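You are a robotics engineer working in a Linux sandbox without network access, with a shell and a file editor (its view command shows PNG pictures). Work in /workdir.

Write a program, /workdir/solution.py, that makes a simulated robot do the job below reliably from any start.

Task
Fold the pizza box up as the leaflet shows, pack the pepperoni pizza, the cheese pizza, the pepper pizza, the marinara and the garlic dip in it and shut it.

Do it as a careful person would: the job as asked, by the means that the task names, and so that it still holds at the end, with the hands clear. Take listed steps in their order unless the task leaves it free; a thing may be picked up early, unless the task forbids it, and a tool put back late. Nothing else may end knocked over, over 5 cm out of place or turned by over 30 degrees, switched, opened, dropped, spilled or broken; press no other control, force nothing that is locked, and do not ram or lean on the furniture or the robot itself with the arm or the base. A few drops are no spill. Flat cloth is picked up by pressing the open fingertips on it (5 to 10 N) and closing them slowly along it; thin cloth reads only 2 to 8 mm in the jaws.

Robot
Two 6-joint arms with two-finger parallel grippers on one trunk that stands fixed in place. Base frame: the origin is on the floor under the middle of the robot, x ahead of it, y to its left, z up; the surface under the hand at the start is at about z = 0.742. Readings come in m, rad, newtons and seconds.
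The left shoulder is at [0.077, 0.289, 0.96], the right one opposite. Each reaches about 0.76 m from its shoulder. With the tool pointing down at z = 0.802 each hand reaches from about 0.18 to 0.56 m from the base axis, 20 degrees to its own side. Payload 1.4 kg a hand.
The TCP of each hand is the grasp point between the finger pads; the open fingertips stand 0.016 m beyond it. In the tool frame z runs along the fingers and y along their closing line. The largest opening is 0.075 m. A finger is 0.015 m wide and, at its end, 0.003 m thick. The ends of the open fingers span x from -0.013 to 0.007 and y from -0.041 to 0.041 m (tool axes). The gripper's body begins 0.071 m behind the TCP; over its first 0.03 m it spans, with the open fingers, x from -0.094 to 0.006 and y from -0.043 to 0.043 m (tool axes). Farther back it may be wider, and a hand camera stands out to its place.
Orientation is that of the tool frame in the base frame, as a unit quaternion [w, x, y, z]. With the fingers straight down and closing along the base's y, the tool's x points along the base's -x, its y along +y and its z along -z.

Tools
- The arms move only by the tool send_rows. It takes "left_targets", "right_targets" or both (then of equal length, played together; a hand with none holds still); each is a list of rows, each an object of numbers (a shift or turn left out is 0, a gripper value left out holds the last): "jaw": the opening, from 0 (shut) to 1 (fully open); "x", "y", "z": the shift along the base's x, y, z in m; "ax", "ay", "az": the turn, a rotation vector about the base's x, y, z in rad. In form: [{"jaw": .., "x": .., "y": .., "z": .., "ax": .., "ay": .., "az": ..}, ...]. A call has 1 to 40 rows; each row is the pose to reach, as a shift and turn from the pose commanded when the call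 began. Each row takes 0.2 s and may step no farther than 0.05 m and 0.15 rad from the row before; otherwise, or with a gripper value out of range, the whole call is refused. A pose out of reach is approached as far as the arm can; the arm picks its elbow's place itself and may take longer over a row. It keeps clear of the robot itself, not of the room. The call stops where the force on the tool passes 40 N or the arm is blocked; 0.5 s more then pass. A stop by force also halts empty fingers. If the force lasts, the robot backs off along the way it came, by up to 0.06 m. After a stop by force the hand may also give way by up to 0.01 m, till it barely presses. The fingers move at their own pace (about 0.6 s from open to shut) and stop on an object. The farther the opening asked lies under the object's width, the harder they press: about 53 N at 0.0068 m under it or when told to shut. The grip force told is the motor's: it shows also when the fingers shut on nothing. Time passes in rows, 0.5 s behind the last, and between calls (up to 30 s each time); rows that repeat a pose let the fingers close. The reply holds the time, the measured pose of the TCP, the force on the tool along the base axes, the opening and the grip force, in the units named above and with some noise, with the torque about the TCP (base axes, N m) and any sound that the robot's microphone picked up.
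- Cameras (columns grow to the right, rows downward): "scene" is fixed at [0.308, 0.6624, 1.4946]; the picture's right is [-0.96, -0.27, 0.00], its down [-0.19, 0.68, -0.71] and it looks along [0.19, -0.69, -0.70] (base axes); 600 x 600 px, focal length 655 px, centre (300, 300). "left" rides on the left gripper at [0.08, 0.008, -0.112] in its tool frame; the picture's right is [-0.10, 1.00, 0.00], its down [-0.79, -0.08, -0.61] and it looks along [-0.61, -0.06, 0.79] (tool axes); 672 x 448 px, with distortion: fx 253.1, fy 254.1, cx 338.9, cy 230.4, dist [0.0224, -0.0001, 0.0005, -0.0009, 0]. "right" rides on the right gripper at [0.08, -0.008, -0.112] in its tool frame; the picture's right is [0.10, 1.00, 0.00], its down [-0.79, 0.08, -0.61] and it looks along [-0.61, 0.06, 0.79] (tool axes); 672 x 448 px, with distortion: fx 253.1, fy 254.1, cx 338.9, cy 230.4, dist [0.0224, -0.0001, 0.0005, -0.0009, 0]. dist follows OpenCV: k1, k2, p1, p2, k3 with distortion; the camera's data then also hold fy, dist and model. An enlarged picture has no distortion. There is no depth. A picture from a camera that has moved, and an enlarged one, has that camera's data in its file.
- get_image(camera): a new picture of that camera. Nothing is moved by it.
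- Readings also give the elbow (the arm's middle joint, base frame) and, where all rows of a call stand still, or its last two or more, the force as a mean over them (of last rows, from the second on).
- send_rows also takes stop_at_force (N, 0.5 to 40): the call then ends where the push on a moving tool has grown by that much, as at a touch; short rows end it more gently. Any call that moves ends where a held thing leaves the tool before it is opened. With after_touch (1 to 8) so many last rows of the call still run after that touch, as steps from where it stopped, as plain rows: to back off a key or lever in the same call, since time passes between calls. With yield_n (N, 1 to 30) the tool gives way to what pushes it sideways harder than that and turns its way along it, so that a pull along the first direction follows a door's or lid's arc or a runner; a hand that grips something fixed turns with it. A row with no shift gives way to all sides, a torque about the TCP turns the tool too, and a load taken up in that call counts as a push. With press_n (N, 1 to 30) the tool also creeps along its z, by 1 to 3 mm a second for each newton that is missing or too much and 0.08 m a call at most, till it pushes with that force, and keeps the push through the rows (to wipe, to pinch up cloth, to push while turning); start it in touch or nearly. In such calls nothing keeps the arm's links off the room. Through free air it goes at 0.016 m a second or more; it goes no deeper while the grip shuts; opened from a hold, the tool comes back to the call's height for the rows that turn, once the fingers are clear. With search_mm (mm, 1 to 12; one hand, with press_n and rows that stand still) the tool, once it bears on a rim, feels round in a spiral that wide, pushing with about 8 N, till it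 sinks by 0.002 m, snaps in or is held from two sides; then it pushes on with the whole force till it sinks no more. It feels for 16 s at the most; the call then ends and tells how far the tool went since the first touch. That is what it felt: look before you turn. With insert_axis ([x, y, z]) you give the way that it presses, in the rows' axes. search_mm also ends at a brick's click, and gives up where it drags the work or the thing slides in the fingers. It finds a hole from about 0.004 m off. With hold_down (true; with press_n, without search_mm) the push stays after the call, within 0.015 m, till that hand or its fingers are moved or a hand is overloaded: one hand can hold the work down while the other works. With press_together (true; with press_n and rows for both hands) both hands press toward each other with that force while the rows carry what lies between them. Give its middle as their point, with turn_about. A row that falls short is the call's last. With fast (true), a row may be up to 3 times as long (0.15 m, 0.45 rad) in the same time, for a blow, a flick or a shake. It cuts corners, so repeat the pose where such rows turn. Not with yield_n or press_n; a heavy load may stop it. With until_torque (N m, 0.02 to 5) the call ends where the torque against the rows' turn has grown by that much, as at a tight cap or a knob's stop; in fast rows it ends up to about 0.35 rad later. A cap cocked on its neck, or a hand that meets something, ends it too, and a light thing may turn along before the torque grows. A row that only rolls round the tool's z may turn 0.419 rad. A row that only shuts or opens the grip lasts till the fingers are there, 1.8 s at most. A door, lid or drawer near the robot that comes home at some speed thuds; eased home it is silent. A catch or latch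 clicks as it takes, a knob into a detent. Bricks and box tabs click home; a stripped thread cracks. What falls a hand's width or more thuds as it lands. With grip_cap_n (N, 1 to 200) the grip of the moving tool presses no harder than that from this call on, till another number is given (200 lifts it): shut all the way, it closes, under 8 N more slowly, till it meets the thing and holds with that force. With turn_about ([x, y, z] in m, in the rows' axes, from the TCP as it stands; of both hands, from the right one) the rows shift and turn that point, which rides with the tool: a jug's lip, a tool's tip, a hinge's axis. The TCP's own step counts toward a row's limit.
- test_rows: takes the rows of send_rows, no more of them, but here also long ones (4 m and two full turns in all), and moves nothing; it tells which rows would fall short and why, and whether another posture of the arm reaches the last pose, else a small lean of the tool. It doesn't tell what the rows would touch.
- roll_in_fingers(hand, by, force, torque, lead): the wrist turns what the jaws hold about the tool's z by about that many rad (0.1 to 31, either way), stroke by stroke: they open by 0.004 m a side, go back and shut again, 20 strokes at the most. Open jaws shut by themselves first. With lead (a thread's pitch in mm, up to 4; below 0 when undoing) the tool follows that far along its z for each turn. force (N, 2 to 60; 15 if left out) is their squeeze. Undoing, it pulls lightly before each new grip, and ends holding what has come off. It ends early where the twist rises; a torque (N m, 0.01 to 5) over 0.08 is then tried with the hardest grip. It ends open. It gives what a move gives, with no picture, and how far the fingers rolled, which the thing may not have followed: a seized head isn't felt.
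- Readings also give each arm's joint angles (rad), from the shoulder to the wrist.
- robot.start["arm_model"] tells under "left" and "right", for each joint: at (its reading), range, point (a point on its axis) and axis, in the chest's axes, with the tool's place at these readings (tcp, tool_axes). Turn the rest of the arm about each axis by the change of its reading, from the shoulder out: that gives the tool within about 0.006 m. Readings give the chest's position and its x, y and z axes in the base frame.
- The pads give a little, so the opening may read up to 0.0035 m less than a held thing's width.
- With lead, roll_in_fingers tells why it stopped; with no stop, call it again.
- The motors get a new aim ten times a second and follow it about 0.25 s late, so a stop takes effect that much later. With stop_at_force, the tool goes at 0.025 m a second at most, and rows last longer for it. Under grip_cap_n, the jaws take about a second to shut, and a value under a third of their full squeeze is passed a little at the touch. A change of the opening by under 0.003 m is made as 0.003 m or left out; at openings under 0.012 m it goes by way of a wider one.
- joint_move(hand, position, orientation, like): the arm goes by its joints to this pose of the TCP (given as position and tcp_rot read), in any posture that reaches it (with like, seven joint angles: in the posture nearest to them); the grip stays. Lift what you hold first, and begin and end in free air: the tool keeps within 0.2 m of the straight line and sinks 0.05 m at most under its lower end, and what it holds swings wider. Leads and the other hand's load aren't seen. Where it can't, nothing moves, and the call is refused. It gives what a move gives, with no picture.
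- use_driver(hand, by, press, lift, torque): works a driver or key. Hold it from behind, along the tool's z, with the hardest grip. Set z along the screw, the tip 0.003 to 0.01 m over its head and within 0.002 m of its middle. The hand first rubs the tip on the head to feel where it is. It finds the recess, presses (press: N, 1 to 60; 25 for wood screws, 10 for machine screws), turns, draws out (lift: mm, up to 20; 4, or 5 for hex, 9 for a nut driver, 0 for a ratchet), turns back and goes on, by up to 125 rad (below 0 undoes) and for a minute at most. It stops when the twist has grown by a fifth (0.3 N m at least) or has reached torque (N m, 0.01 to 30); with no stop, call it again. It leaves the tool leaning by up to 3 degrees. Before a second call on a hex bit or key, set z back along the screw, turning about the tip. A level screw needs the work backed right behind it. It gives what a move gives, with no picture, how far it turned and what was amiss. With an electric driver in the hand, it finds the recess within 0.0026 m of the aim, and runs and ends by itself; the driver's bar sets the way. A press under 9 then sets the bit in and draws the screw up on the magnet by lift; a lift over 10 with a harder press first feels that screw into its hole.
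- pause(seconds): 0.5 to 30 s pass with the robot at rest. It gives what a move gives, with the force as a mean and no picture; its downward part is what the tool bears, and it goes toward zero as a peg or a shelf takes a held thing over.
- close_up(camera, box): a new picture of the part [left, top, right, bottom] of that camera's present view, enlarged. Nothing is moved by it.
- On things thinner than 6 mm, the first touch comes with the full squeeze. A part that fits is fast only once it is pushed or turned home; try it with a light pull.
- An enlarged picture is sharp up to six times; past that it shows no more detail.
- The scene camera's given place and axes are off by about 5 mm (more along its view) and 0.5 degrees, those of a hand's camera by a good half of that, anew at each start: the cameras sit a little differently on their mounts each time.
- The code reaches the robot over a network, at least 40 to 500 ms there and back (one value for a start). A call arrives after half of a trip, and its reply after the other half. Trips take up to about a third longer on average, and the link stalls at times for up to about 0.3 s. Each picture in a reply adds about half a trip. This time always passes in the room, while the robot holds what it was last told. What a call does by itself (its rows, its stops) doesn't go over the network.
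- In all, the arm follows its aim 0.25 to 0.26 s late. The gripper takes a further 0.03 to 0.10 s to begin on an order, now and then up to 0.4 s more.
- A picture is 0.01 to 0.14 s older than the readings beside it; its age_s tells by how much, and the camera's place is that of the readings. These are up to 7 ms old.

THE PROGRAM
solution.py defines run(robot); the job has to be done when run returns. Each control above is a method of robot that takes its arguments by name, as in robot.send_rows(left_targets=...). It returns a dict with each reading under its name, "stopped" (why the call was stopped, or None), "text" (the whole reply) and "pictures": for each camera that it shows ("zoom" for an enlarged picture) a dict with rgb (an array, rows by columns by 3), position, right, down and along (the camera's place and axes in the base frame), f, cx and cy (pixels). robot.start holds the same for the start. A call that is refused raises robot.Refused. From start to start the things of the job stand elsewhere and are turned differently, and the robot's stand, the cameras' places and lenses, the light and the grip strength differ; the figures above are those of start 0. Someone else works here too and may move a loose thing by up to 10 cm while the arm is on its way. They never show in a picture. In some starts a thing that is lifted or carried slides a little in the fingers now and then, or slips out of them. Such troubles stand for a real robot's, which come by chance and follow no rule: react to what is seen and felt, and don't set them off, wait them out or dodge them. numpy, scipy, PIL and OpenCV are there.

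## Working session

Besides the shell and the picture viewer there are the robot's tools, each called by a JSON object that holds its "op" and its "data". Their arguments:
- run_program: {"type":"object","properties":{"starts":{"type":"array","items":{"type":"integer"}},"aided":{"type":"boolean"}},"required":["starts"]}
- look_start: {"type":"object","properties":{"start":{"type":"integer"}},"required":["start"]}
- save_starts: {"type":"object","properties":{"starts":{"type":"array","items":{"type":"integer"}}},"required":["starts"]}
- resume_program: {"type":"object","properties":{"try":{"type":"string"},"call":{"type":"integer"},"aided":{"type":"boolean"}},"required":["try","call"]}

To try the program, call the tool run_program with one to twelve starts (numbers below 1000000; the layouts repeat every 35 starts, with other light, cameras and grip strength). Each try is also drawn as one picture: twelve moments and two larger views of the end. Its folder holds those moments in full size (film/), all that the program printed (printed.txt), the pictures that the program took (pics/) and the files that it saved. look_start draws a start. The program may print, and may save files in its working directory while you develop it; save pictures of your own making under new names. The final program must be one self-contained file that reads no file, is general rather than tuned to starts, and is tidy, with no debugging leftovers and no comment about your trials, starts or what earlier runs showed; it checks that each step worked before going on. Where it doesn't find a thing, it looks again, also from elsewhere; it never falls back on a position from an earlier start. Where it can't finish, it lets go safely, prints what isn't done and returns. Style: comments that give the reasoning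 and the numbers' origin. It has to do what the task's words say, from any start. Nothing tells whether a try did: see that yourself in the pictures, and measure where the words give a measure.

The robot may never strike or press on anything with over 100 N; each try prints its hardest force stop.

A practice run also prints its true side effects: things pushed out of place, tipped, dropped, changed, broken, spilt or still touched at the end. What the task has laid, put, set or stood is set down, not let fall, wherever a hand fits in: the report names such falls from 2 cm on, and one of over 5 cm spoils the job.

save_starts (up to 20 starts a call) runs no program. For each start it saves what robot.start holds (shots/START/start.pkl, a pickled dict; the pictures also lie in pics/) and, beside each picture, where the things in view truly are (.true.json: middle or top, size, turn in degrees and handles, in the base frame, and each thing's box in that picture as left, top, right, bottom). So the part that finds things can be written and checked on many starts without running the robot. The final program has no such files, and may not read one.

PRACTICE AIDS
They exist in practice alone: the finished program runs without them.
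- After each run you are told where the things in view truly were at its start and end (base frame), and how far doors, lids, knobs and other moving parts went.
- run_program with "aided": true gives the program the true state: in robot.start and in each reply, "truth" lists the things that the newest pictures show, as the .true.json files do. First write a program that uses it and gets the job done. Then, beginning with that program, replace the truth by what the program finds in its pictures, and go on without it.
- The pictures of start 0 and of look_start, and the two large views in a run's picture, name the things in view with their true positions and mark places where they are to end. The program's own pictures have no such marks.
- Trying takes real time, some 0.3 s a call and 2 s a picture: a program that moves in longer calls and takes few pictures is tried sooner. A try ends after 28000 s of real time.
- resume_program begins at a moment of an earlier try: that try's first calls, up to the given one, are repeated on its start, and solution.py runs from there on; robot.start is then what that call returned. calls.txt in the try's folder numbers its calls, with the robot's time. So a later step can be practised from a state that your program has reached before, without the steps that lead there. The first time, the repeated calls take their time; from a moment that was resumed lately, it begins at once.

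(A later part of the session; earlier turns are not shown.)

```bash
cd /workdir && cat src/05_view.py src/06_belief.py
```

```text
# ---------------------------------------------------------------------------------------------
# Pictures.
# ---------------------------------------------------------------------------------------------

class View:
    """A picture with its lens, its stated pose and its edges."""

    NORMAL_WEIGHT = 20.0    # a radian between two edges counts as so many pixels

    def __init__(self, camera, picture):
        self.camera = camera
        self.rgb = np.asarray(picture["rgb"])
        self.size = np.array(self.rgb.shape[1::-1])
        self.focal = np.array([picture["f"], picture.get("fy", picture["f"])])
        self.centre = np.array([picture["cx"], picture["cy"]]) - 0.5
        self.distortion = picture.get("dist", [0] * 5)
        axes = np.c_[picture["right"], picture["down"], picture["along"]]
        self.stated = pose(1000 * np.array(picture["position"]), turn(rotvec(axes)))
        self.find_edges()

    def project(self, points):
        """Pixels of points in the camera's frame."""
        flat = points[..., :2] / np.maximum(points[..., 2:], 1)
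        radius2 = np.minimum(np.sum(flat ** 2, -1, keepdims=True), 4)
        k1, k2, p1, p2, _ = self.distortion
        skew = np.array([p2, p1])
        bent = flat * (1 + k1 * radius2 + k2 * radius2 ** 2 + 2 * (flat @ skew)[..., None]) + radius2 * skew
        return bent * self.focal + self.centre

    def within(self, pixels, margin=3):
        return np.all((pixels > margin) & (pixels < self.size - 1 - margin), -1)

    def find_edges(self):
        """Edges with normals that point off the card.

        The darkest colour channel, less the excess of green, is high on white card and low on
        the table, on the card's brown cut faces and on anything coloured.
        """
        image = cv2.GaussianBlur(self.rgb.astype(np.float32), (0, 0), 0.8)
        green = np.maximum(image[..., 1] - (image[..., 0] + image[..., 2]) / 2, 0)
        white = np.log(np.maximum(image.min(2) - green, 0) + 60)
        gx, gy = cv2.Sobel(white, -1, 1, 0) / 8, cv2.Sobel(white, -1, 0, 1) / 8
        rows, columns = np.nonzero(cv2.Canny(np.int16(gx * 1e4), np.int16(gy * 1e4), 120, 240, L2gradient=True))
        normals = -unit(np.c_[gx[rows, columns], gy[rows, columns]])
        pixels = np.c_[columns, rows].astype(float)
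        before, peak, after = (map_coordinates(np.hypot(gx, gy), (pixels + k * normals).T[::-1], order=1,
                                               mode="nearest") for k in (-1, 0, 1))
        offset = 0.5 * (before - after) / np.minimum(before - 2 * peak + after, -1e-6)
        edges = np.c_[pixels + normals * np.clip(offset, -0.7, 0.7)[:, None], self.NORMAL_WEIGHT * normals]
        # Shading on card stays under this slope. Stronger edges are filed a second time, far from the rest.
        strong = edges[peak > 0.06]
        self.tree = cKDTree(np.r_[np.c_[edges, np.zeros(len(edges))], np.c_[strong, np.full(len(strong), 1000)]])

    def nearest(self, pixels, normals, strong, reach):
        """Distance across to the nearest edge of like direction and strength, and whether one is in reach."""
        kind = np.broadcast_to(np.c_[self.NORMAL_WEIGHT * normals, 1000 * strong], (*pixels.shape[:-1], 3))
        distance, index = self.tree.query(np.concatenate([pixels, kind], -1), distance_upper_bound=reach)
        found = np.isfinite(distance)
        across = np.sum((self.tree.data[np.where(found, index, 0), :2] - pixels) * normals, -1)
        return np.where(found, across, 0), found

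    def fingertip(self, guess):
        """The top of the dark finger that rises to about this pixel, or None."""
        half, zoom = 22, 4
        patch = cv2.getRectSubPix(self.rgb.max(2), (2 * half + 1, 2 * half + 1), tuple(map(float, guess)))
        patch = cv2.resize(patch, None, fx=zoom, fy=zoom, interpolation=cv2.INTER_CUBIC)
        dark, light = np.percentile(patch[-zoom * 3:], 10), np.percentile(patch[:zoom * half], 40)
        _, labels = cv2.connectedComponents(np.uint8(patch < (dark + light) / 2))
        rows, columns = np.nonzero(labels == labels[-1, np.argmin(patch[-1])])
        if light < dark + 40 or rows.min() < zoom:
            return None
        top = np.array([columns[rows < rows.min() + 1.5 * zoom].mean() + 0.5, rows.min()])
        return guess + top / zoom - 0.5 - half


# ---------------------------------------------------------------------------------------------
# One Kalman filter for the box's pose, its crease angles, and the errors of arms and cameras.
# The box itself is the calibration target: every picture of it also tells where that hand is.
# ---------------------------------------------------------------------------------------------

def small_motion(values):
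    """The pose for a shift (mm) and a rotation vector (degrees)."""
    return pose(values[:3], turn(np.radians(values[3:])))


def twists(frame):
    """(velocity at the origin, spin) for a mm along, and a degree about, each axis of a frame."""
    axes = frame[:3, :3].T
    return np.r_[np.c_[axes, np.zeros((3, 3))], hinge_twists(frame[:3, 3], axes)]


def hinge_twists(points, axes):
    return np.radians(np.c_[np.cross(points, axes), axes])


class Belief:
    # Standard deviations (mm, degrees) before anything has been seen, after the robot's data.
    # "play" is what the model leaves out; it is drawn anew for each picture.
    ARM_SPREAD = {"joints": [1.2, 1.2, 1.2, 3, 2, 2], "foot": [8, 4, 3, 0.8, 0.8, 0.1],
                  "mount": [3, 3, 3, 0.3, 0.3, 0.3], "play": [0.5, 0.5, 0.5, 0.2, 0.2, 0.2]}
    # Creases in a row are sought together, over these angles.
    ROWS = [("front", "top", "inner"), ("back", "lid")]
    RANGES = {"front": range(0, 97, 6), "top": (3, 35, 82), "inner": range(0, 131, 8),
              "back": range(0, 91, 6), "lid": range(-9, 100, 3)}
    WRIST_SAG = 0.0075    # degrees that the wrist's hinge gives per mm of the hand's overhang

    def __init__(self, start, chains):
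        self.chains, self.reading = chains, start
        self.locked = set()    # the creases that the front wall's tabs hold fast
        spread = {"box": [15, 15, 8, 0.01, 0.01, 3], "scene": [5, 5, 10, 0.5, 0.5, 0.5]}
        spread.update({name: [0.01] for name in CREASES})
        spread.update({(hand, name): values for hand in HANDS for name, values in self.ARM_SPREAD.items()})
        ends = np.cumsum([len(values) for values in spread.values()])
        self.part = {name: np.arange(end - len(values), end) for (name, values), end in zip(spread.items(), ends)}
        self.state = np.zeros(ends[-1])
        self.covariance = np.diag(np.concatenate(list(spread.values())) ** 2.0)

    def __getitem__(self, name):
        values = self.state[self.part[name]]
        return values if len(values) > 1 else values[0]

    def spread(self, name):
        return np.sqrt(self.covariance[self.part[name], self.part[name]]).squeeze()

    def loosen(self, name, spread):
        self.covariance[self.part[name], self.part[name]] += np.square(spread)

    def assume(self, name, value, spread):
        """Forget what was known about a part of the state."""
        self.state[self.part[name]] = value
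        self.covariance[self.part[name]] = self.covariance[:, self.part[name]] = 0
        self.loosen(name, spread)

    def vague(self):
        return [name for name in CREASES if self.spread(name) > 8]

    def box_may_slide(self, distance):
        self.loosen("box", [distance, distance, 0, 0, 0, distance / 2])

    @property
    def box(self):
        x, y, z, roll, pitch, yaw = self["box"]
        return pose((x, y, z), turn(np.radians([roll, pitch, 0])) @ rz(yaw))

    @property
    def angles(self):
        return {name: self[name] for name in CREASES}

    def panels(self, changes):
        """Each panel's pose, were some crease angles or the box's pose different."""
        box = changes.get("box", self.box)
        return {name: box @ frame for name, frame in panel_poses({**self.angles, **changes}).items()}

    def edges(self, changes):
        """The points of the blank's edges, were some crease angles or the box's pose different."""
        frames = np.array(list(self.panels(changes).values()))[EDGE_PANEL]
        return np.einsum("nij,nj->ni", frames[:, :3, :3], EDGE_POINT) + frames[:, :3, 3]

    def joints(self, hand):
        return self.chains[hand].solve(read_pose(self.reading, hand))    # finer than their own readings

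    def gap(self, hand):
        return 1000 * self.reading[hand + "_finger_gap"]

    def offsets(self, hand, joints):
        """By how much the joints truly stand beyond their readings."""
        offsets = self[hand, "joints"]
        offsets[3] += self.WRIST_SAG * (74 + 56 * np.sin(joints[4])) * np.sin(joints[1:4].sum())
        return np.radians(offsets)

    def foot(self, hand):
        """The motion that takes an arm's base from its stated pose to its true one."""
        point = self.chains[hand].points[0]
        return pose(point) @ small_motion(self[hand, "foot"]) @ pose(-point)

    def tool_at(self, hand, joints):
        """The tool's true pose at these joint readings."""
        return self.foot(hand) @ self.chains[hand].forward(joints + self.offsets(hand, joints))[0]

    def joints_for(self, hand, tool):
        joints = self.chains[hand].solve(inverse(self.foot(hand)) @ tool)
        return joints - self.offsets(hand, joints - self.offsets(hand, joints))

    def tool(self, hand):
        return self.tool_at(hand, self.joints(hand))

    def camera(self, view):
        """The true pose of a view's camera, and its twist for each entry of the state."""
        slopes, hand = np.zeros((len(self.state), 6)), view.camera
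        if hand == "scene":
            slopes[self.part["scene"]] = twists(view.stated)
            return view.stated @ small_motion(self["scene"]), slopes
        tool = self.tool(hand) @ small_motion(self[hand, "play"])
        camera = tool @ self.mount(view)
        _, points, axes = self.chains[hand].forward(self.joints(hand))
        for name, rows in (("joints", hinge_twists(points, axes)), ("foot", twists(pose(points[0]))),
                           ("mount", twists(camera)), ("play", twists(tool))):
            slopes[self.part[hand, name]] = rows
        return camera, slopes

    def mount(self, view):
        return inverse(read_pose(self.reading, view.camera)) @ view.stated @ small_motion(self[view.camera, "mount"])

    def measure(self, slopes, errors, spread):
        gain = self.covariance @ slopes.T @ np.linalg.inv(slopes @ self.covariance @ slopes.T
                                                          + spread ** 2 * np.eye(len(errors)))
        self.state = self.state + gain @ errors
        self.covariance = self.covariance - gain @ slopes @ self.covariance

    def see_fingertips(self, view):
        """Find a hand camera's mount from its own fingertips. Tells whether they were seen."""
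        apex = self.gap(view.camera) / 2 + 1.7    # half a fingertip's thickness outside the gap
        tips = apply(inverse(self.mount(view)), [(6, apex, 15.5), (6, -apex, 15.5)])
        expected = view.project(tips)
        seen = [view.fingertip(pixel) for pixel in expected]
        if any(pixel is None for pixel in seen):
            return False
        slopes, errors = np.zeros((4, len(self.state))), (seen - expected).ravel()
        slopes[:, self.part[view.camera, "mount"]] = np.transpose(
            [(view.project(apply(small_motion(-0.1 * step), tips)) - expected).ravel() / 0.1 for step in np.eye(6)])
        if errors @ np.linalg.solve(slopes @ self.covariance @ slopes.T + 0.25 * np.eye(4), errors) > 20:
            return False
        self.measure(slopes, errors, 0.5)
        return True

    def arm_solids(self, hand, joints=None):
        joints = self.joints(hand) if joints is None else joints
        links = link_solids(*self.chains[hand].forward(joints)[1:])
        return hand_solids(self.tool_at(hand, joints), self.gap(hand)) + links

    def robot_solids(self, camera):
        """The parts of the robot that may hide things from a camera."""
        solids = [(np.eye(4), block((-200, -400, 745), (145, 400, 865)))]
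        for hand in HANDS:
            solids += hand_solids(self.tool(hand), self.gap(hand), False) if hand == camera else self.arm_solids(hand)
        return solids

    def outline(self, view, index, solids=None):
        """These points of the cut edges as a view should show them; with solids, only the visible ones."""
        camera, slopes = self.camera(view)
        eye, to_camera = camera[:3, 3], inverse(camera)
        frames = np.array(list(self.panels({}).values()))
        frame = frames[EDGE_PANEL[index]]
        points = np.einsum("nij,nj->ni", frame[:, :3, :3], EDGE_POINT[index]) + frame[:, :3, 3]
        outward = np.einsum("nij,nj->ni", frame[:, :3, :3], EDGE_NORMAL[index])
        facing = np.sum(unit(eye - points) * frame[:, :3, 2], 1)
        face = frame[:, :3, 2] * np.sign(facing)[:, None]
        points = points + face * CARD / 2    # the rim of the face that is turned to the camera
        local = apply(to_camera, points)
        pixels = view.project(local)
        along = view.project(apply(to_camera, points + np.cross(face, outward))) - pixels
        normals = unit(along[:, ::-1] * [-1, 1])
        # Where the brown cut face shows, the edge is strong. Where it doesn't, card before card has no edge.
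        cut = np.sum((view.project(apply(to_camera, points - face * CARD)) - pixels) * normals, 1) * ~EDGE_CREASED[index]
        keep = np.ones(len(index), bool)
        if solids is not None:
            creased, slot = EDGE_CREASED[index], EDGE_PANEL[index] == 0
            keep = (local[:, 2] > 25) & view.within(pixels) & ~(slot & (self["top"] > 60))
            # Outer faces that look sideways are as dark as the table.
            keep &= np.where(facing < 0, (face[:, 2] > 0.5) | (cut > 1.2), ~creased)
            ends = points + 0.3 * face + 0.3 * outward
            for blocker, planes in solids:
                keep[keep] = ~hides(blocker, planes, eye, ends[keep], 3)
            bare = (cut < 0.5) & ~slot    # the table shows through the base's slots
            ends[bare] = 2 * (points + 3 * outward)[bare] - eye
            for blocker, planes in zip(frames, PANEL_SOLIDS):
                keep[keep] = ~hides(blocker, planes, eye, ends[keep], 0)
        return Outline(index[keep], points[keep], local[keep], pixels[keep], normals[keep], cut[keep] > 1.2,
                       np.minimum(np.linalg.norm(along[keep], axis=1), 1), camera, slopes, frames)

    def edge_slopes(self, view, line):
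        """Pixels that each edge point moves across its edge, per unit of each entry of the state."""
        gradient = np.transpose([np.sum((view.project(line.local + 0.1 * step) - line.pixels) * line.normals, 1) / 0.1
                                 for step in np.eye(3)]) @ line.camera[:3, :3].T
        wrench = np.c_[gradient, np.cross(line.points, gradient)]
        slopes = -wrench @ line.slopes.T
        slopes[:, self.part["box"]] = wrench @ twists(pose(self["box"][:3])).T
        for number, (name, (_, point, axis, _)) in enumerate(PANELS.items()):
            if name != "base":
                frame = line.frames[number]
                twist = hinge_twists(apply(frame, [(*point, 0)]), [frame[:3, :3] @ (*axis, 0)])
                slopes[:, self.part[name]] = wrench @ twist.T * CARRIES[number, EDGE_PANEL[line.index]][:, None]
        return slopes

    def support(self, view, line, blur=1.5):
        """For each edge point, from 0 to 1, how well the picture bears it out."""
        across, found = view.nearest(line.pixels, line.normals, line.strong, 2 * blur + 4)
        return found * np.exp(-0.5 * (across / blur) ** 2)

    def evidence(self, view, line, blur=1.5):
        """Edges that are seen count for a pose, those that are missing count against it."""
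        return np.sum(line.weights * (self.support(view, line, blur) - 0.3))

    def sweep(self, view, names, solids):
        """Try creases at all angles, with a mild liking for the expected ones, and keep the best."""
        entries = np.concatenate([self.part[name] for name in names])
        expected, spread = self.state[entries], np.array([self.spread(name) for name in names])
        edges, scores = np.flatnonzero(carried_edges(*names)), {}
        for angles in itertools.product(*(self.RANGES.get(name, range(-39, 150, 3)) for name in names)):
            self.state[entries] = angles
            scores[angles] = (self.evidence(view, self.outline(view, edges, solids), 3)
                              - 3 * np.log1p(0.5 * np.sum(((angles - expected) / spread) ** 2)))
        self.state[entries] = max(scores, key=scores.get)

    def refine(self, view, edges, prior, stiffness, solids):
        """Draw the state onto the picture's edges, by Gauss-Newton steps that trust ever less."""
        for round_, blur in enumerate((8, 5, 3, 2, 1.5, 1.2, 1.2)):
            line = self.outline(view, edges, solids) if round_ in (0, 3, 5) else self.outline(view, line.index)
            across, found = view.nearest(line.pixels, line.normals, line.strong, 2.5 * blur + 4)
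            # Neighbouring points err together, so each counts as if it were 1.5 px off at least.
            weights = line.weights * found / (1 + (across / blur) ** 2) ** 2 / max(blur, 1.5) ** 2
            slopes = self.edge_slopes(view, line)
            information = stiffness + slopes.T @ (slopes * weights[:, None])
            self.state = self.state + np.linalg.solve(
                information, slopes.T @ (weights * across) - stiffness @ (self.state - prior))
        change = self.state - prior
        score = self.evidence(view, self.outline(view, edges, solids)) - 0.5 * change @ stiffness @ change
        return score, self.state, information

    def fit(self, view, solids):
        """Fit the parts of the box whose shape is known, then seek each vague crease by itself.

        A crease stays vague unless its own edges are plainly seen.
        """
        for hand in HANDS:
            self.assume((hand, "play"), 0, self.ARM_SPREAD["play"])
        prior, stiffness = self.state.copy(), np.linalg.inv(self.covariance)
        vague = self.vague()
        edges = np.flatnonzero(~carried_edges(*vague))
        line = self.outline(view, edges, solids)
        # Edges only draw from nearby, so start from the most promising of many random states too.
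        draws = np.random.default_rng(0).standard_normal((600, len(prior))) @ np.linalg.cholesky(self.covariance).T
        for name in vague:
            draws[:, self.part[name]] = 0
        some = slice(None, None, 1 + len(line.index) // 120)
        shifts = draws @ self.edge_slopes(view, line)[some].T
        across, found = view.nearest(line.pixels[some] + shifts[..., None] * line.normals[some], line.normals[some],
                                     line.strong[some], 12)
        promise = (found * np.exp(-0.5 * (across / 5) ** 2)) @ line.weights[some]
        results = []
        for self.state in [prior, *(prior + draws[np.argsort(-promise)[:3]])]:
            results.append(self.refine(view, edges, prior, stiffness, solids))
        _, self.state, information = max(results, key=lambda result: result[0])
        for name in list(vague):
            row = [other for other in self.row_of(name) if other in vague]
            others = [other for other in vague if other not in row]
            if row[:1] != [name] or any(carries(other, name) for other in others):
                continue
            before = self.state.copy()
            self.sweep(view, row, solids)
            _, _, sharper = self.refine(view, np.flatnonzero(carried_edges(name) | ~carried_edges(*others)), prior, stiffness, solids)
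            line = self.outline(view, np.flatnonzero(carried_edges(name)), solids)
            borne = np.bincount(EDGE_PANEL[line.index], line.weights * (self.support(view, line) - 0.45), len(PANELS))
            plain = [other for other, best in zip(PANELS, np.maximum(borne, CARRIES @ borne)) if other in row and best > 2]
            if name in plain:
                vague, information = [other for other in vague if other not in plain], sharper
            else:
                self.state = before
        spreads = {name: self.spread(name) for name in vague}
        self.covariance = np.linalg.inv(information)
        self.covariance = (self.covariance + self.covariance.T) / 2
        for name, spread in spreads.items():
            self.assume(name, prior[self.part[name]], spread)

    def row_of(self, name):
        return next((row for row in self.ROWS if name in row), (name,))

    def see_box(self, view, least=0.75):
        """Take a picture in if the box can be made to fit it, and tell whether it could.

        The crease of a panel whose edges are missing is doubted and sought anew; failing that,
        the box's place is doubted.
        """
        state, covariance, vague = self.state, self.covariance, self.vague()
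        solids, fits = self.robot_solids(view.camera), []
        for slide, share in ((0, least), (12, 0.8)):
            doubted = set()
            for _ in range(3):
                self.state, self.covariance = state.copy(), covariance.copy()
                self.box_may_slide(slide)
                for name in set(CREASES) - self.locked:    # bent creases creep a little
                    self.loosen(name, 10 if name in doubted else 0.7 * (abs(self[name]) > 4))
                self.fit(view, solids)
                line = self.outline(view, np.flatnonzero(~carried_edges(*set(vague) & set(self.vague()))), solids)
                due, seen = (np.bincount(EDGE_PANEL[line.index], weights, len(PANELS))
                             for weights in (line.weights, line.weights * self.support(view, line)))
                self.share=seen.sum()/max(due.sum(),1);self.doubted=sorted(doubted);tell_fit(self,view)
                if seen.sum() > max(share * due.sum(), 15):
                    fits.append((seen.sum() - 0.3 * due.sum() - 2 * len(doubted), self.state, self.covariance))
                lacking = np.maximum(0.5 * due - seen, CARRIES @ (0.5 * due - seen))
                missing = {other for name, lack in zip(CREASES, lacking[1:]) if lack > 2 for other in self.row_of(name)}
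                if missing <= doubted | self.locked:
                    break
                doubted |= missing
            if fits:
                break
        _, self.state, self.covariance = max(fits, key=lambda fit: fit[0], default=(0, state, covariance))
        return bool(fits)


Outline = namedtuple("Outline", "index points local pixels normals strong weights camera slopes frames")
```

```bash
cd /workdir && cat src/07_find.py src/08_motion.py
```

```text
# ---------------------------------------------------------------------------------------------
# Finding things on the table, in pictures redrawn as seen from above.
# ---------------------------------------------------------------------------------------------

def from_above(belief, view, xs, ys, height):
    """A view's colours over a level grid (rows along x), and where the robot doesn't hide them."""
    camera, _ = belief.camera(view)
    points = np.stack([*np.meshgrid(xs, ys, indexing="ij"), np.full((len(xs), len(ys)), height)], -1)
    local = apply(inverse(camera), points)
    pixels = view.project(local).astype(np.float32)
    coarse = points[::3, ::3]
    hidden = np.zeros(coarse.shape[:2], np.uint8)
    for frame, planes in belief.robot_solids(view.camera):
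        hidden |= hides(frame, planes, camera[:3, 3], coarse.reshape(-1, 3), 3).reshape(hidden.shape)
    hidden = np.repeat(np.repeat(hidden, 3, 0), 3, 1)[:len(xs), :len(ys)]
    colours = cv2.remap(view.rgb, pixels, None, cv2.INTER_LINEAR).astype(np.float32)
    return colours, view.within(pixels) & (local[..., 2] > 25) & (hidden == 0)


def find_box(belief, view):
    """Seek the box wherever the arms could work on it, and tell whether it was found.

    It is tried where its shape, as the camera would see it, best matches what is white.
    """
    step, height = 3.0, belief["box"][2]
    xs, ys = np.arange(-70, 930, step), np.arange(-750, 550, step)
    colours, seen = from_above(belief, view, xs, ys, height)
    green = colours[..., 1] - (colours[..., 0] + colours[..., 2]) / 2
    table = seen & (green > 0.06 * colours[..., 1]) & (colours[..., 1] >= colours[..., 0])
    level = np.median(colours[table].min(1)) if table.any() else 120
    white = seen & ~table & (colours.min(2) > level) & (colours.min(2) > 0.75 * colours.max(2))
    evidence = np.float32(white) - np.float32(seen & ~white) * np.where(table, 1, 0.3).astype(np.float32)
    eye = belief.camera(view)[0][:3, 3] - belief["box"][:3]
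    origin, places = np.array([90, 115]), []
    for yaw in range(-60, 61, 3):
        shape = np.zeros((215, 210), np.uint8)
        for name, frame in panel_poses(belief.angles).items():
            corners = apply(frame, [(x, y, 0) for x, y in PANELS[name][3]]) @ rz(yaw).T
            corners = (eye + (corners - eye) * eye[2] / (eye[2] - corners[:, 2:]))[:, :2] / step + origin
            cv2.fillConvexPoly(shape, np.int32(corners[:, ::-1].round()), 1)
        # Card inside the outline and none in a band of 2 cm round it.
        template = 2 * np.float32(shape) - cv2.dilate(shape, np.ones((15, 15)))
        _, score, _, (column, row) = cv2.minMaxLoc(cv2.matchTemplate(evidence, template, cv2.TM_CCORR))
        places.append((score, xs[row + origin[0]], ys[column + origin[1]], yaw))
    state, covariance, tried = belief.state, belief.covariance, []
    for _, *place in sorted(places, reverse=True):
        if len(tried) < 3 and all(np.abs(np.subtract(place, other) * (1, 1, 2)).max() > 12 for other in tried):
            tried.append(place)
            belief.state, belief.covariance = state.copy(), covariance.copy()
            belief.state[belief.part["box"][[0, 1, 5]]] = place
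            belief.box_may_slide(10)
            if belief.see_box(view, 0.7):
                return True
    belief.state, belief.covariance = state, covariance
    return False
# ---------------------------------------------------------------------------------------------
# Moving. The joints are springs with friction, so the command has to lead the wanted path by
# the friction's dead band, and a push is made by leading it farther still.
# ---------------------------------------------------------------------------------------------

OPEN = 75.0
DOWN = np.diag([-1.0, 1.0, -1.0])    # fingers down, closing along y, camera toward the robot
DEAD_BAND = np.radians([0.26, 0.62, 0.56, 0.37, 0.3, 0.41])    # lag of each joint in free moves
STIFFNESS = np.array([80.0, 80, 80, 10, 10, 10])               # N m per rad
LONGEST_LEAD = np.radians(21)    # a joint that lags by 30 degrees counts as blocked
OTHER = {"left": "right", "right": "left"}
# Spots of the blank where one hand may pin it to the table while the other one works.
ON_BASE = mirrored([(-25, 35), (5, 30), (30, 35)])
BY_BACK_WALL = mirrored([(20, 35), (35, 25)])
ON_RIDGE = mirrored([(-129, 76)])
ANYWHERE = mirrored([(-150, 70), (-105, 75), (0, 30), (105, 70), (170, 105), (235, 105)])

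# One pose on a path: the tool's true pose, the opening, the fingertips' push (N) and twist (N m),
# whether the jaws squeeze what holds them that far apart, and the crease angles that differ by then.
NO_PUSH = np.zeros(6)
Step = namedtuple("Step", "tool gap push squeeze folds", defaults=[NO_PUSH, False, {}])


def fingers_at(frame, point, rotation=np.eye(3), gap=0.0, push=(0, 0, 0), **more):
    """The step that has the middle of the fingertips at a point of a frame, turned from straight down."""
    return Step(frame @ pose(point, rotation @ DOWN) @ pose(-TIP), gap, np.r_[frame[:3, :3] @ push, 0, 0, 0], **more)


def leaning(bearing, lean):
    """The turn that swings the fingertips from straight down toward a bearing."""
    return rz(bearing) @ ry(-lean) @ rz(-bearing)


def drawn_back(step, distance):
    return step._replace(tool=step.tool @ pose((0, 0, -distance)), push=NO_PUSH)


def raised(step, height):
    return step._replace(tool=pose((0, 0, height)) @ step.tool, push=NO_PUSH)


def bearing_on(step, point, force):
    """The step with a push and twist that amount to this force at a point of what is held."""
    return step._replace(push=np.r_[force, np.cross(point - apply(step.tool, TIP), force) / 1000])


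def blend(first, last, share):
    return last._replace(tool=between(first.tool, last.tool, share), gap=first.gap + share * (last.gap - first.gap),
                         push=first.push + share * (last.push - first.push))


def rows_between(first, last, speed):
    """How many rows of 0.2 s it takes; a radian counts as 200 mm and a newton as 2 mm."""
    way = max(np.linalg.norm(last.tool[:3, 3] - first.tool[:3, 3]), abs(last.gap - first.gap) / 2,
              200 * np.linalg.norm(rotvec(last.tool[:3, :3] @ first.tool[:3, :3].T)),
              2 * np.linalg.norm(last.push - first.push))
    return max(1, int(np.ceil(way / min(0.2 * speed, 28))))


class Trouble(Exception):
    """A step of the job didn't work."""


class Arm:
    """Turns paths of the true tool into the rows of one hand."""

    def __init__(self, hand, belief):
        self.hand, self.belief, self.chain = hand, belief, belief.chains[hand]
        self.step = Step(belief.tool(hand), belief.gap(hand))
        self.take_over()

    def take_over(self):
        """Go on from where the arm is."""
        self.command = read_pose(self.belief.reading, self.hand)
        self.joints = self.belief.joints(self.hand)
        self.heading = np.zeros(6)    # from -1 to 1: the way that each joint last went
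        self.step = self.step._replace(tool=self.belief.tool(self.hand), push=NO_PUSH)

    def aimed(self):
        """The present step, with the tool where the newest calibration puts it."""
        return self.step._replace(tool=self.belief.tool_at(self.hand, self.joints), folds={})

    def advance(self, step):
        """The pose to command for the next step."""
        joints = self.belief.joints_for(self.hand, step.tool)
        self.heading = np.clip(self.heading + (joints - self.joints) / np.radians(0.15), -1, 1)
        self.joints, self.step = joints, step
        tool, points, axes = self.chain.forward(joints)
        torque = np.cross(axes, apply(tool, TIP) - points) @ step.push[:3] / 1000 + axes @ step.push[3:]
        lead = torque / STIFFNESS
        lead /= max(1, np.abs(lead).max() / LONGEST_LEAD)
        return self.chain.forward(self.chain.within(joints + self.heading * DEAD_BAND + lead))[0]

    def error(self):
        """From the joints to where they should be."""
        return self.joints - self.belief.joints(self.hand)

    def amend(self, share):
        """The robot doesn't tell its command, and changes it where a row falls short: infer it from the error."""
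        self.command = self.chain.forward(self.chain.solve(self.command) - share * self.error())[0]

    def lag(self):
        """From the fingertips to where they should be."""
        return apply(self.step.tool, TIP) - apply(self.belief.tool(self.hand), TIP)

    def push_for(self, shift):
        """The push that bends the arm by this much at the fingertips."""
        tool, points, axes = self.chain.forward(self.joints)
        levers = np.cross(axes, apply(tool, TIP) - points)
        return np.linalg.solve(levers.T / STIFFNESS @ levers / 1000 + 0.5 * np.eye(3), shift)

    def rows(self, steps):
        origin, rows = self.command, []
        for step in steps:
            target = self.advance(step)
            size = max(np.linalg.norm(target[:3, 3] - self.command[:3, 3]) / 49,    # a row's limits
                       np.linalg.norm(rotvec(target[:3, :3] @ self.command[:3, :3].T)) / 0.148)
            self.command = between(self.command, target, 1 / max(size, 1))
            values = np.r_[(self.command[:3, 3] - origin[:3, 3]) / 1000, rotvec(self.command[:3, :3] @ origin[:3, :3].T),
                           0 if step.squeeze else np.clip(step.gap / OPEN, 0, 1)]
            rows.append(dict(zip(("x", "y", "z", "ax", "ay", "az", "jaw"), values.tolist())))
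        return rows


class Planner:
    """Rates the paths of one hand by the room that they leave."""

    # The robot refuses to bring a hand nearer to its trunk than this.
    TRUNK = staticmethod(distance_to([(np.eye(4), block((-200, -450, 0), (168, 450, 868)))]
                                     + [(pose((60, y, 0)), block((-85, -85, 0), (85, 85, 1020))) for y in (300, -300)]))

    def __init__(self, cell, hand, touching=(), other_joints=(None,)):
        self.belief, self.hand, self.chain = cell.belief, hand, cell.belief.chains[hand]
        self.other = distance_to([part for joints in other_joints for part in self.belief.arm_solids(OTHER[hand], joints)])
        self.clutter = distance_to(cell.clutter)
        self.apart = np.array([name not in touching for name in PANELS])
        self.boxes, self.postures = {}, {}

    def joints(self, step):
        key = step.tool.tobytes()
        if key not in self.postures:
            self.postures[key] = self.belief.joints_for(self.hand, step.tool)
        return self.postures[key]

    def card(self, folds):
        """The distance to the panels that are not to be touched, and the points of their edges."""
        key = tuple((name, np.asarray(value).tobytes()) for name, value in folds.items())
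        if key not in self.boxes:
            solids = itertools.compress(zip(self.belief.panels(folds).values(), PANEL_SOLIDS), self.apart)
            self.boxes[key] = distance_to(list(solids)), self.belief.edges(folds)[self.apart[EDGE_PANEL]]
        return self.boxes[key]

    def cost(self, step, wanted=5.0):
        """0 where there is room on all sides; it grows with the square of what is lacking."""
        joints = self.joints(step)
        local = hand_points(step.gap)
        points = apply(step.tool, local)
        _, _, elbow, wrist, motor, _ = self.chain.forward(joints)[1]
        links = np.r_[np.linspace(elbow, wrist, 6), [motor]]
        robot = min(self.TRUNK(points), self.TRUNK(links) - 45, self.other(points) - 15, self.other(links) - 60)
        to_panels, edges = self.card(step.folds)
        card = min(to_panels(points), to_panels(links) - 45, distance_to(hand_solids(step.tool, step.gap))(edges))
        table = points[local[:, 2] < -10, 2].min() - self.belief["box"][2]
        shortfalls = (wanted - card, wanted - table, (15 - robot) / 5, 3 * (2 - robot), (wanted - self.clutter(points)) / 4)
        return np.sum(np.maximum(shortfalls, 0) ** 2)

    def best(self, options, wanted=5.0, gather=max):
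        """Of (dislike, steps, result), the least sum of dislike and the steps' cost, and its result."""
        ranked = []
        for dislike, steps, result in options:
            room = np.inf
            for step in (steps[0], *steps[:0:-1]):
                if room > 1.5:
                    room = min(room, self.chain.room(self.joints(step)))
            if room > 1.5:
                ranked.append((dislike + max(8 - room, 0) ** 2 / 4, steps, result))
        least, chosen = np.inf, None
        for dislike, steps, result in sorted(ranked, key=lambda entry: entry[0]):
            worst = 0
            for step in steps:
                if dislike + worst < least:
                    worst = gather((worst, self.cost(step, wanted)))
            if dislike + worst < least:
                least, chosen = dislike + worst, result
        return least, chosen


class Cell:
    """The robot with what it knows of the table."""

    TABLE_GUESS = 742.0    # from the task; the true height is found by the cameras
    TOO_TIGHT = 100.0      # the cost of a path that cuts 5 mm into the card

    def __init__(self, robot):
        self.robot = robot
        self.belief = Belief(robot.start, {hand: Chain(robot.start, hand) for hand in HANDS})
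        self.belief.state[self.belief.part["box"][:3]] = 380, 0, self.TABLE_GUESS    # the middle of the arms' reach
        self.arms = {hand: Arm(hand, self.belief) for hand in HANDS}
        self.scene = View("scene", robot.start["pictures"]["scene"])
        self.clicks = 0
        self.lane = None    # the blank's first pose: the strip of table along it is known to be clear

    @property
    def clutter(self):
        """Beside the lane lie other things, none taller than the box's walls."""
        return [(self.lane, block((-300, y, -50), (500, y + 500, height))) for y, height in ((165, 30), (-655, 50))]

    def call(self, control, **arguments):
        reply = self.belief.reading = getattr(self.robot, control)(**arguments)
        self.clicks += " ".join(re.findall(r"heard:.*", reply["text"])).count("click")
        return reply

    def move(self, hand, steps, speed=120, rest=0, **options):
        """Take a hand through a list of steps at about this speed (mm/s), then rest so many rows."""
        arm, fine = self.arms[hand], []
        for first, last in zip([arm.aimed(), *steps], steps):
            count = rows_between(first, last, speed)
            fine += [blend(first, last, (row + 1) / count) for row in range(count)]
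        fine += fine[-1:] * rest
        if min(arm.chain.room(self.belief.joints_for(hand, step.tool)) for step in fine) < -3:
            raise Trouble(f"a path is out of the {hand} arm's reach")
        while fine:
            rows = arm.rows(fine[:40])
            reply = self.call("send_rows", **{hand + "_targets": rows}, **options)
            done = len(rows)
            if reply["stopped"]:
                arm.take_over()
                row = re.search(r"row (\d+)", reply["stopped"])
                # Card that turns between the jaws lets them close, which the robot takes for a loss.
                if not (row and "left the tool" in reply["stopped"]):
                    raise Trouble(reply["stopped"])
                done = max(1, int(row[1]))
            elif f"row {done}:" in reply["text"]:
                arm.amend(1)
            fine = fine[done:]

    def settle(self, hand, steps, speed=60):
        """Go to each of these steps in free air as exactly as the joints' friction allows."""
        arm = self.arms[hand]
        for step in steps:
            self.move(hand, [step], speed, rest=1)
            for _ in range(4):
                askew = rotvec(step.tool[:3, :3] @ self.belief.tool(hand)[:3, :3].T)
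                if np.linalg.norm(arm.lag()) < 2.5 and np.linalg.norm(askew) < np.radians(0.7):
                    break
                arm.amend(0.6)
                self.move(hand, [step], rest=1)

    def work(self, hand, steps, stride=6, most=12, **options):
        """Go through steps against an unknown resistance, adding the push that the lag calls for."""
        arm, extra = self.arms[hand], np.zeros(6)
        for first, last in zip([arm.aimed(), *steps], steps):
            count = int(np.ceil(np.linalg.norm(last.tool[:3, 3] - first.tool[:3, 3]) / stride + 0.1))
            for row in range(count):
                step = blend(first, last, (row + 1) / count)
                for _ in range(3):
                    self.move(hand, [step._replace(push=step.push + extra)], speed=50, **options)
                    extra[:3] += 0.7 * arm.push_for(arm.lag())
                    extra *= most / max(np.linalg.norm(extra), most)
                    if np.linalg.norm(arm.lag()) < 4:
                        break
            show(self,hand,f'work {arm.step.push[:3]}')

    def go(self, hand, goal):
        """Take a hand through free air, along its joints, leaning the arm back as far as is needed."""
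        arm, belief = self.arms[hand], self.belief
        first, last = arm.joints, belief.joints_for(hand, goal.tool)
        options = []
        for lift, spread in itertools.product((0, 6, 12, 20, 30, 42), (0, 20)):
            swerve = np.radians([-spread, -lift, 0, 0, 0, 0])
            corners = [first, first + swerve * (0, 1, 1, 1, 1, 1), (first + last) / 2 + swerve,
                       last + swerve * (0, 1, 1, 1, 1, 1), last]
            path = [joints for a, b in zip(corners, corners[1:])
                    for joints in np.linspace(a, b, 1 + int(np.ceil(np.linalg.norm((b - a) * (2, 2, 2, 1, 1, 1)) / 0.1)))[1:]]
            steps = [goal._replace(tool=belief.tool_at(hand, joints), folds={}) for joints in path[:-1]] + [goal]
            options.append((0.1 * (lift + spread), steps, steps[::-3][::-1]))
        _, steps = Planner(self, hand).best(options, wanted=15, gather=sum)
        if steps is None:
            raise Trouble(f"the {hand} arm finds no way")
        self.move(hand, steps, rest=1)
        arm.amend(1 if np.abs(arm.error()).max() > np.radians(1) else 0.3)

    def parking(self, hand):
        side = 1 if hand == "left" else -1
        return fingers_at(np.eye(4), (330, side * 380, self.TABLE_GUESS + 170), ry(-15), gap=40)

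    def lift_off(self, hand):
        step = self.arms[hand].aimed()
        self.move(hand, [raised(step, 0), raised(step, 65)], speed=70)

    def park(self, hand):
        step, goal = self.arms[hand].aimed(), self.parking(hand)
        if step.push.any():    # it holds the box for the other hand, which came last and goes first
            self.park(OTHER[hand])
            self.lift_off(hand)
        if np.linalg.norm(step.tool[:3, 3] - goal.tool[:3, 3]) > 40:
            self.go(hand, goal)

    def pressing(self, spot, rotation):
        """The step that pins the box to the table, with shut fingers on this spot of it."""
        step = fingers_at(self.belief.box, spot, rotation, push=(0, 0, -20))
        height = apply(self.belief.box, spot)[2] + CARD / 2 - apply(step.tool, hand_points(0))[:, 2].min()
        return step._replace(tool=raised(step, height).tool)

    def choose_hold(self, hand, spots, work):
        """The cost and the best way to pin the box down, clear of the steps of the other hand's work."""
        belief, options = self.belief, []
        frames = panel_poses(belief.angles)
        level = [name for name, frame in frames.items()
                 if np.abs(apply(frame, [(x, y, 0) for x, y in PANELS[name][3]])[:, 2]).max() < 6]
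        level += ["front", "top", "inner", "left front ear", "right front ear"] * bool(belief["top"] > 70)
        spots = [apply(frames[name], (*spot, 0)) for spot in spots for name in level if outside(name, np.array(spot)) < 0]
        for spot, bearing, lean, heading in itertools.product(spots, range(-150, 151, 30), (15, 30, 45, 58), (-90, 0, 90, 180)):
            make = partial(self.pressing, spot, rz(bearing) @ ry(-lean) @ rz(heading))
            step = make()
            options.append((lean / 20, [raised(step, 65), *(step._replace(folds=other.folds) for other in work[::3])], make))
        return Planner(self, hand, level, [belief.joints_for(OTHER[hand], step.tool) for step in work[::3]]).best(options, 10)

    def choose(self, options, touching=(), hands=HANDS, held=()):
        """The cost, hand and path that are best, the other hand being parked or holding the box down.

        The options are (dislike, function that makes a path's parts from the present belief),
        in one list for both hands or in a list for each.
        """
        found = []
        for hand in hands:
            paths = [(dislike, sum(make(), []), make) for dislike, make in (options[hand] if hand in options else options)]
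            parked = self.belief.joints_for(OTHER[hand], self.parking(OTHER[hand]).tool)
            cost, make = Planner(self, hand, touching, [parked]).best(paths)
            more, hold = self.choose_hold(OTHER[hand], held, sum(make(), [])) if held and make else (0, None)
            found.append((cost + more, hand, make, hold))
        return min(found, key=lambda entry: entry[0])

    def reach_for(self, options, touching=(), hands=HANDS, held=()):
        """Go to the start of the best path and look. Gives the hand and the function that makes the path."""
        unmoved = False
        for _ in range(4):
            cost, hand, make, hold = self.choose(options, touching, hands, held)
            if cost > self.TOO_TIGHT:
                raise Trouble("no arm can get there")
            note('chose',hand,f'{cost:.1f}',make.func.__name__,brief(make.args[1:]),hold and hold.args[0])
            place, other = self.belief["box"][:2], OTHER[hand]
            self.park(hand if hold else other)
            there = not hold or self.arrive(other, raised(hold(), 65), place, unmoved)
            if hold and there:
                self.move(other, [raised(hold(), 0), hold()], speed=50)
            if there and self.arrive(hand, make()[0][0], place, unmoved):
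                return hand, make
            self.belief.box_may_slide(8)
            self.inspect(hand)
            unmoved = np.linalg.norm(self.belief["box"][:2] - place) < 8
        raise Trouble("the box doesn't stay in its place")

    def arrive(self, hand, step, place, if_unseen):
        """Go to a step near the box, and tell whether the box is still in its place."""
        self.go(hand, step)
        self.belief.box_may_slide(2)
        if not self.belief.see_box(self.picture(hand), 0.6):
            return if_unseen
        return np.linalg.norm(self.belief["box"][:2] - place) < 8

    def check_pinch(self, hand):
        if not 1 < self.belief.gap(hand) < 9:
            raise Trouble(f"the {hand} hand has missed the card")

    def wait(self, seconds):
        while seconds > 0:
            self.call("pause", seconds=float(np.clip(seconds, 0.5, 30)))
            seconds -= 30

    def picture(self, camera):
        return View(camera, self.robot.get_image(camera=camera)["pictures"][camera])

    def close_up(self, point, radius):
        """The scene camera's enlarged picture of a ball round a point."""
        scene = self.scene
        local = apply(inverse(scene.stated), point)
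        half = min(scene.focal[0] * radius / local[2], scene.size[0] / 2)
        middle = np.clip(scene.project(local), half, scene.size - half)
        box = [int(value) for value in (*(middle - half), *(middle + half))]
        return View("scene", self.robot.close_up(camera="scene", box=box)["pictures"]["zoom"])

    def view_of(self, hand, point, distance, heading):
        """A hand camera's picture of a point, from as steeply above as the arm allows."""
        # The point is to show in the half of the picture that the gripper leaves free.
        camera, sight, options = (80, 0, -112), ry(-24)[:, 2], []
        for twist, bearing, lean in itertools.product(range(-90, 91, 30), range(-180, 180, 45), (5, 18, 32, 48)):
            rotation = leaning(bearing, lean) @ rz(twist) @ DOWN
            step = Step(pose(point - rotation @ (distance * sight + camera), rotation), OPEN)
            options.append((6 * np.arccos(-rotation[2] @ sight) + abs(twist - heading) / 20, [step], step))
        _, step = Planner(self, hand).best(options, wanted=20)
        if step is None:
            raise Trouble(f"the {hand} hand finds no place to look from")
        self.go(hand, step)
        return self.picture(hand)

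    def inspect(self, hand):
        """Look at the box from one place after another, till all its creases are known."""
        belief = self.belief
        self.park(OTHER[hand])
        for _ in range(2):
            seen = False
            for heading in (90, 0, -60, 40):
                points = belief.edges({})
                view = self.view_of(hand, (points.min(0) + points.max(0)) / 2, 290, heading)
                seen |= belief.see_box(view) or not seen and find_box(belief, view)
                if seen and not belief.vague():
                    break
            if seen:
                return
            self.park(hand)
            find_box(belief, self.picture("scene"))
        raise Trouble("the box isn't to be found")

    def tip(self, hand, finger=0):
        """Where a fingertip is in the box's frame."""
        tip = TIP + (0, finger * self.belief.gap(hand) / 2, 0)
        return apply(inverse(self.belief.box) @ self.belief.tool(hand), tip)
```

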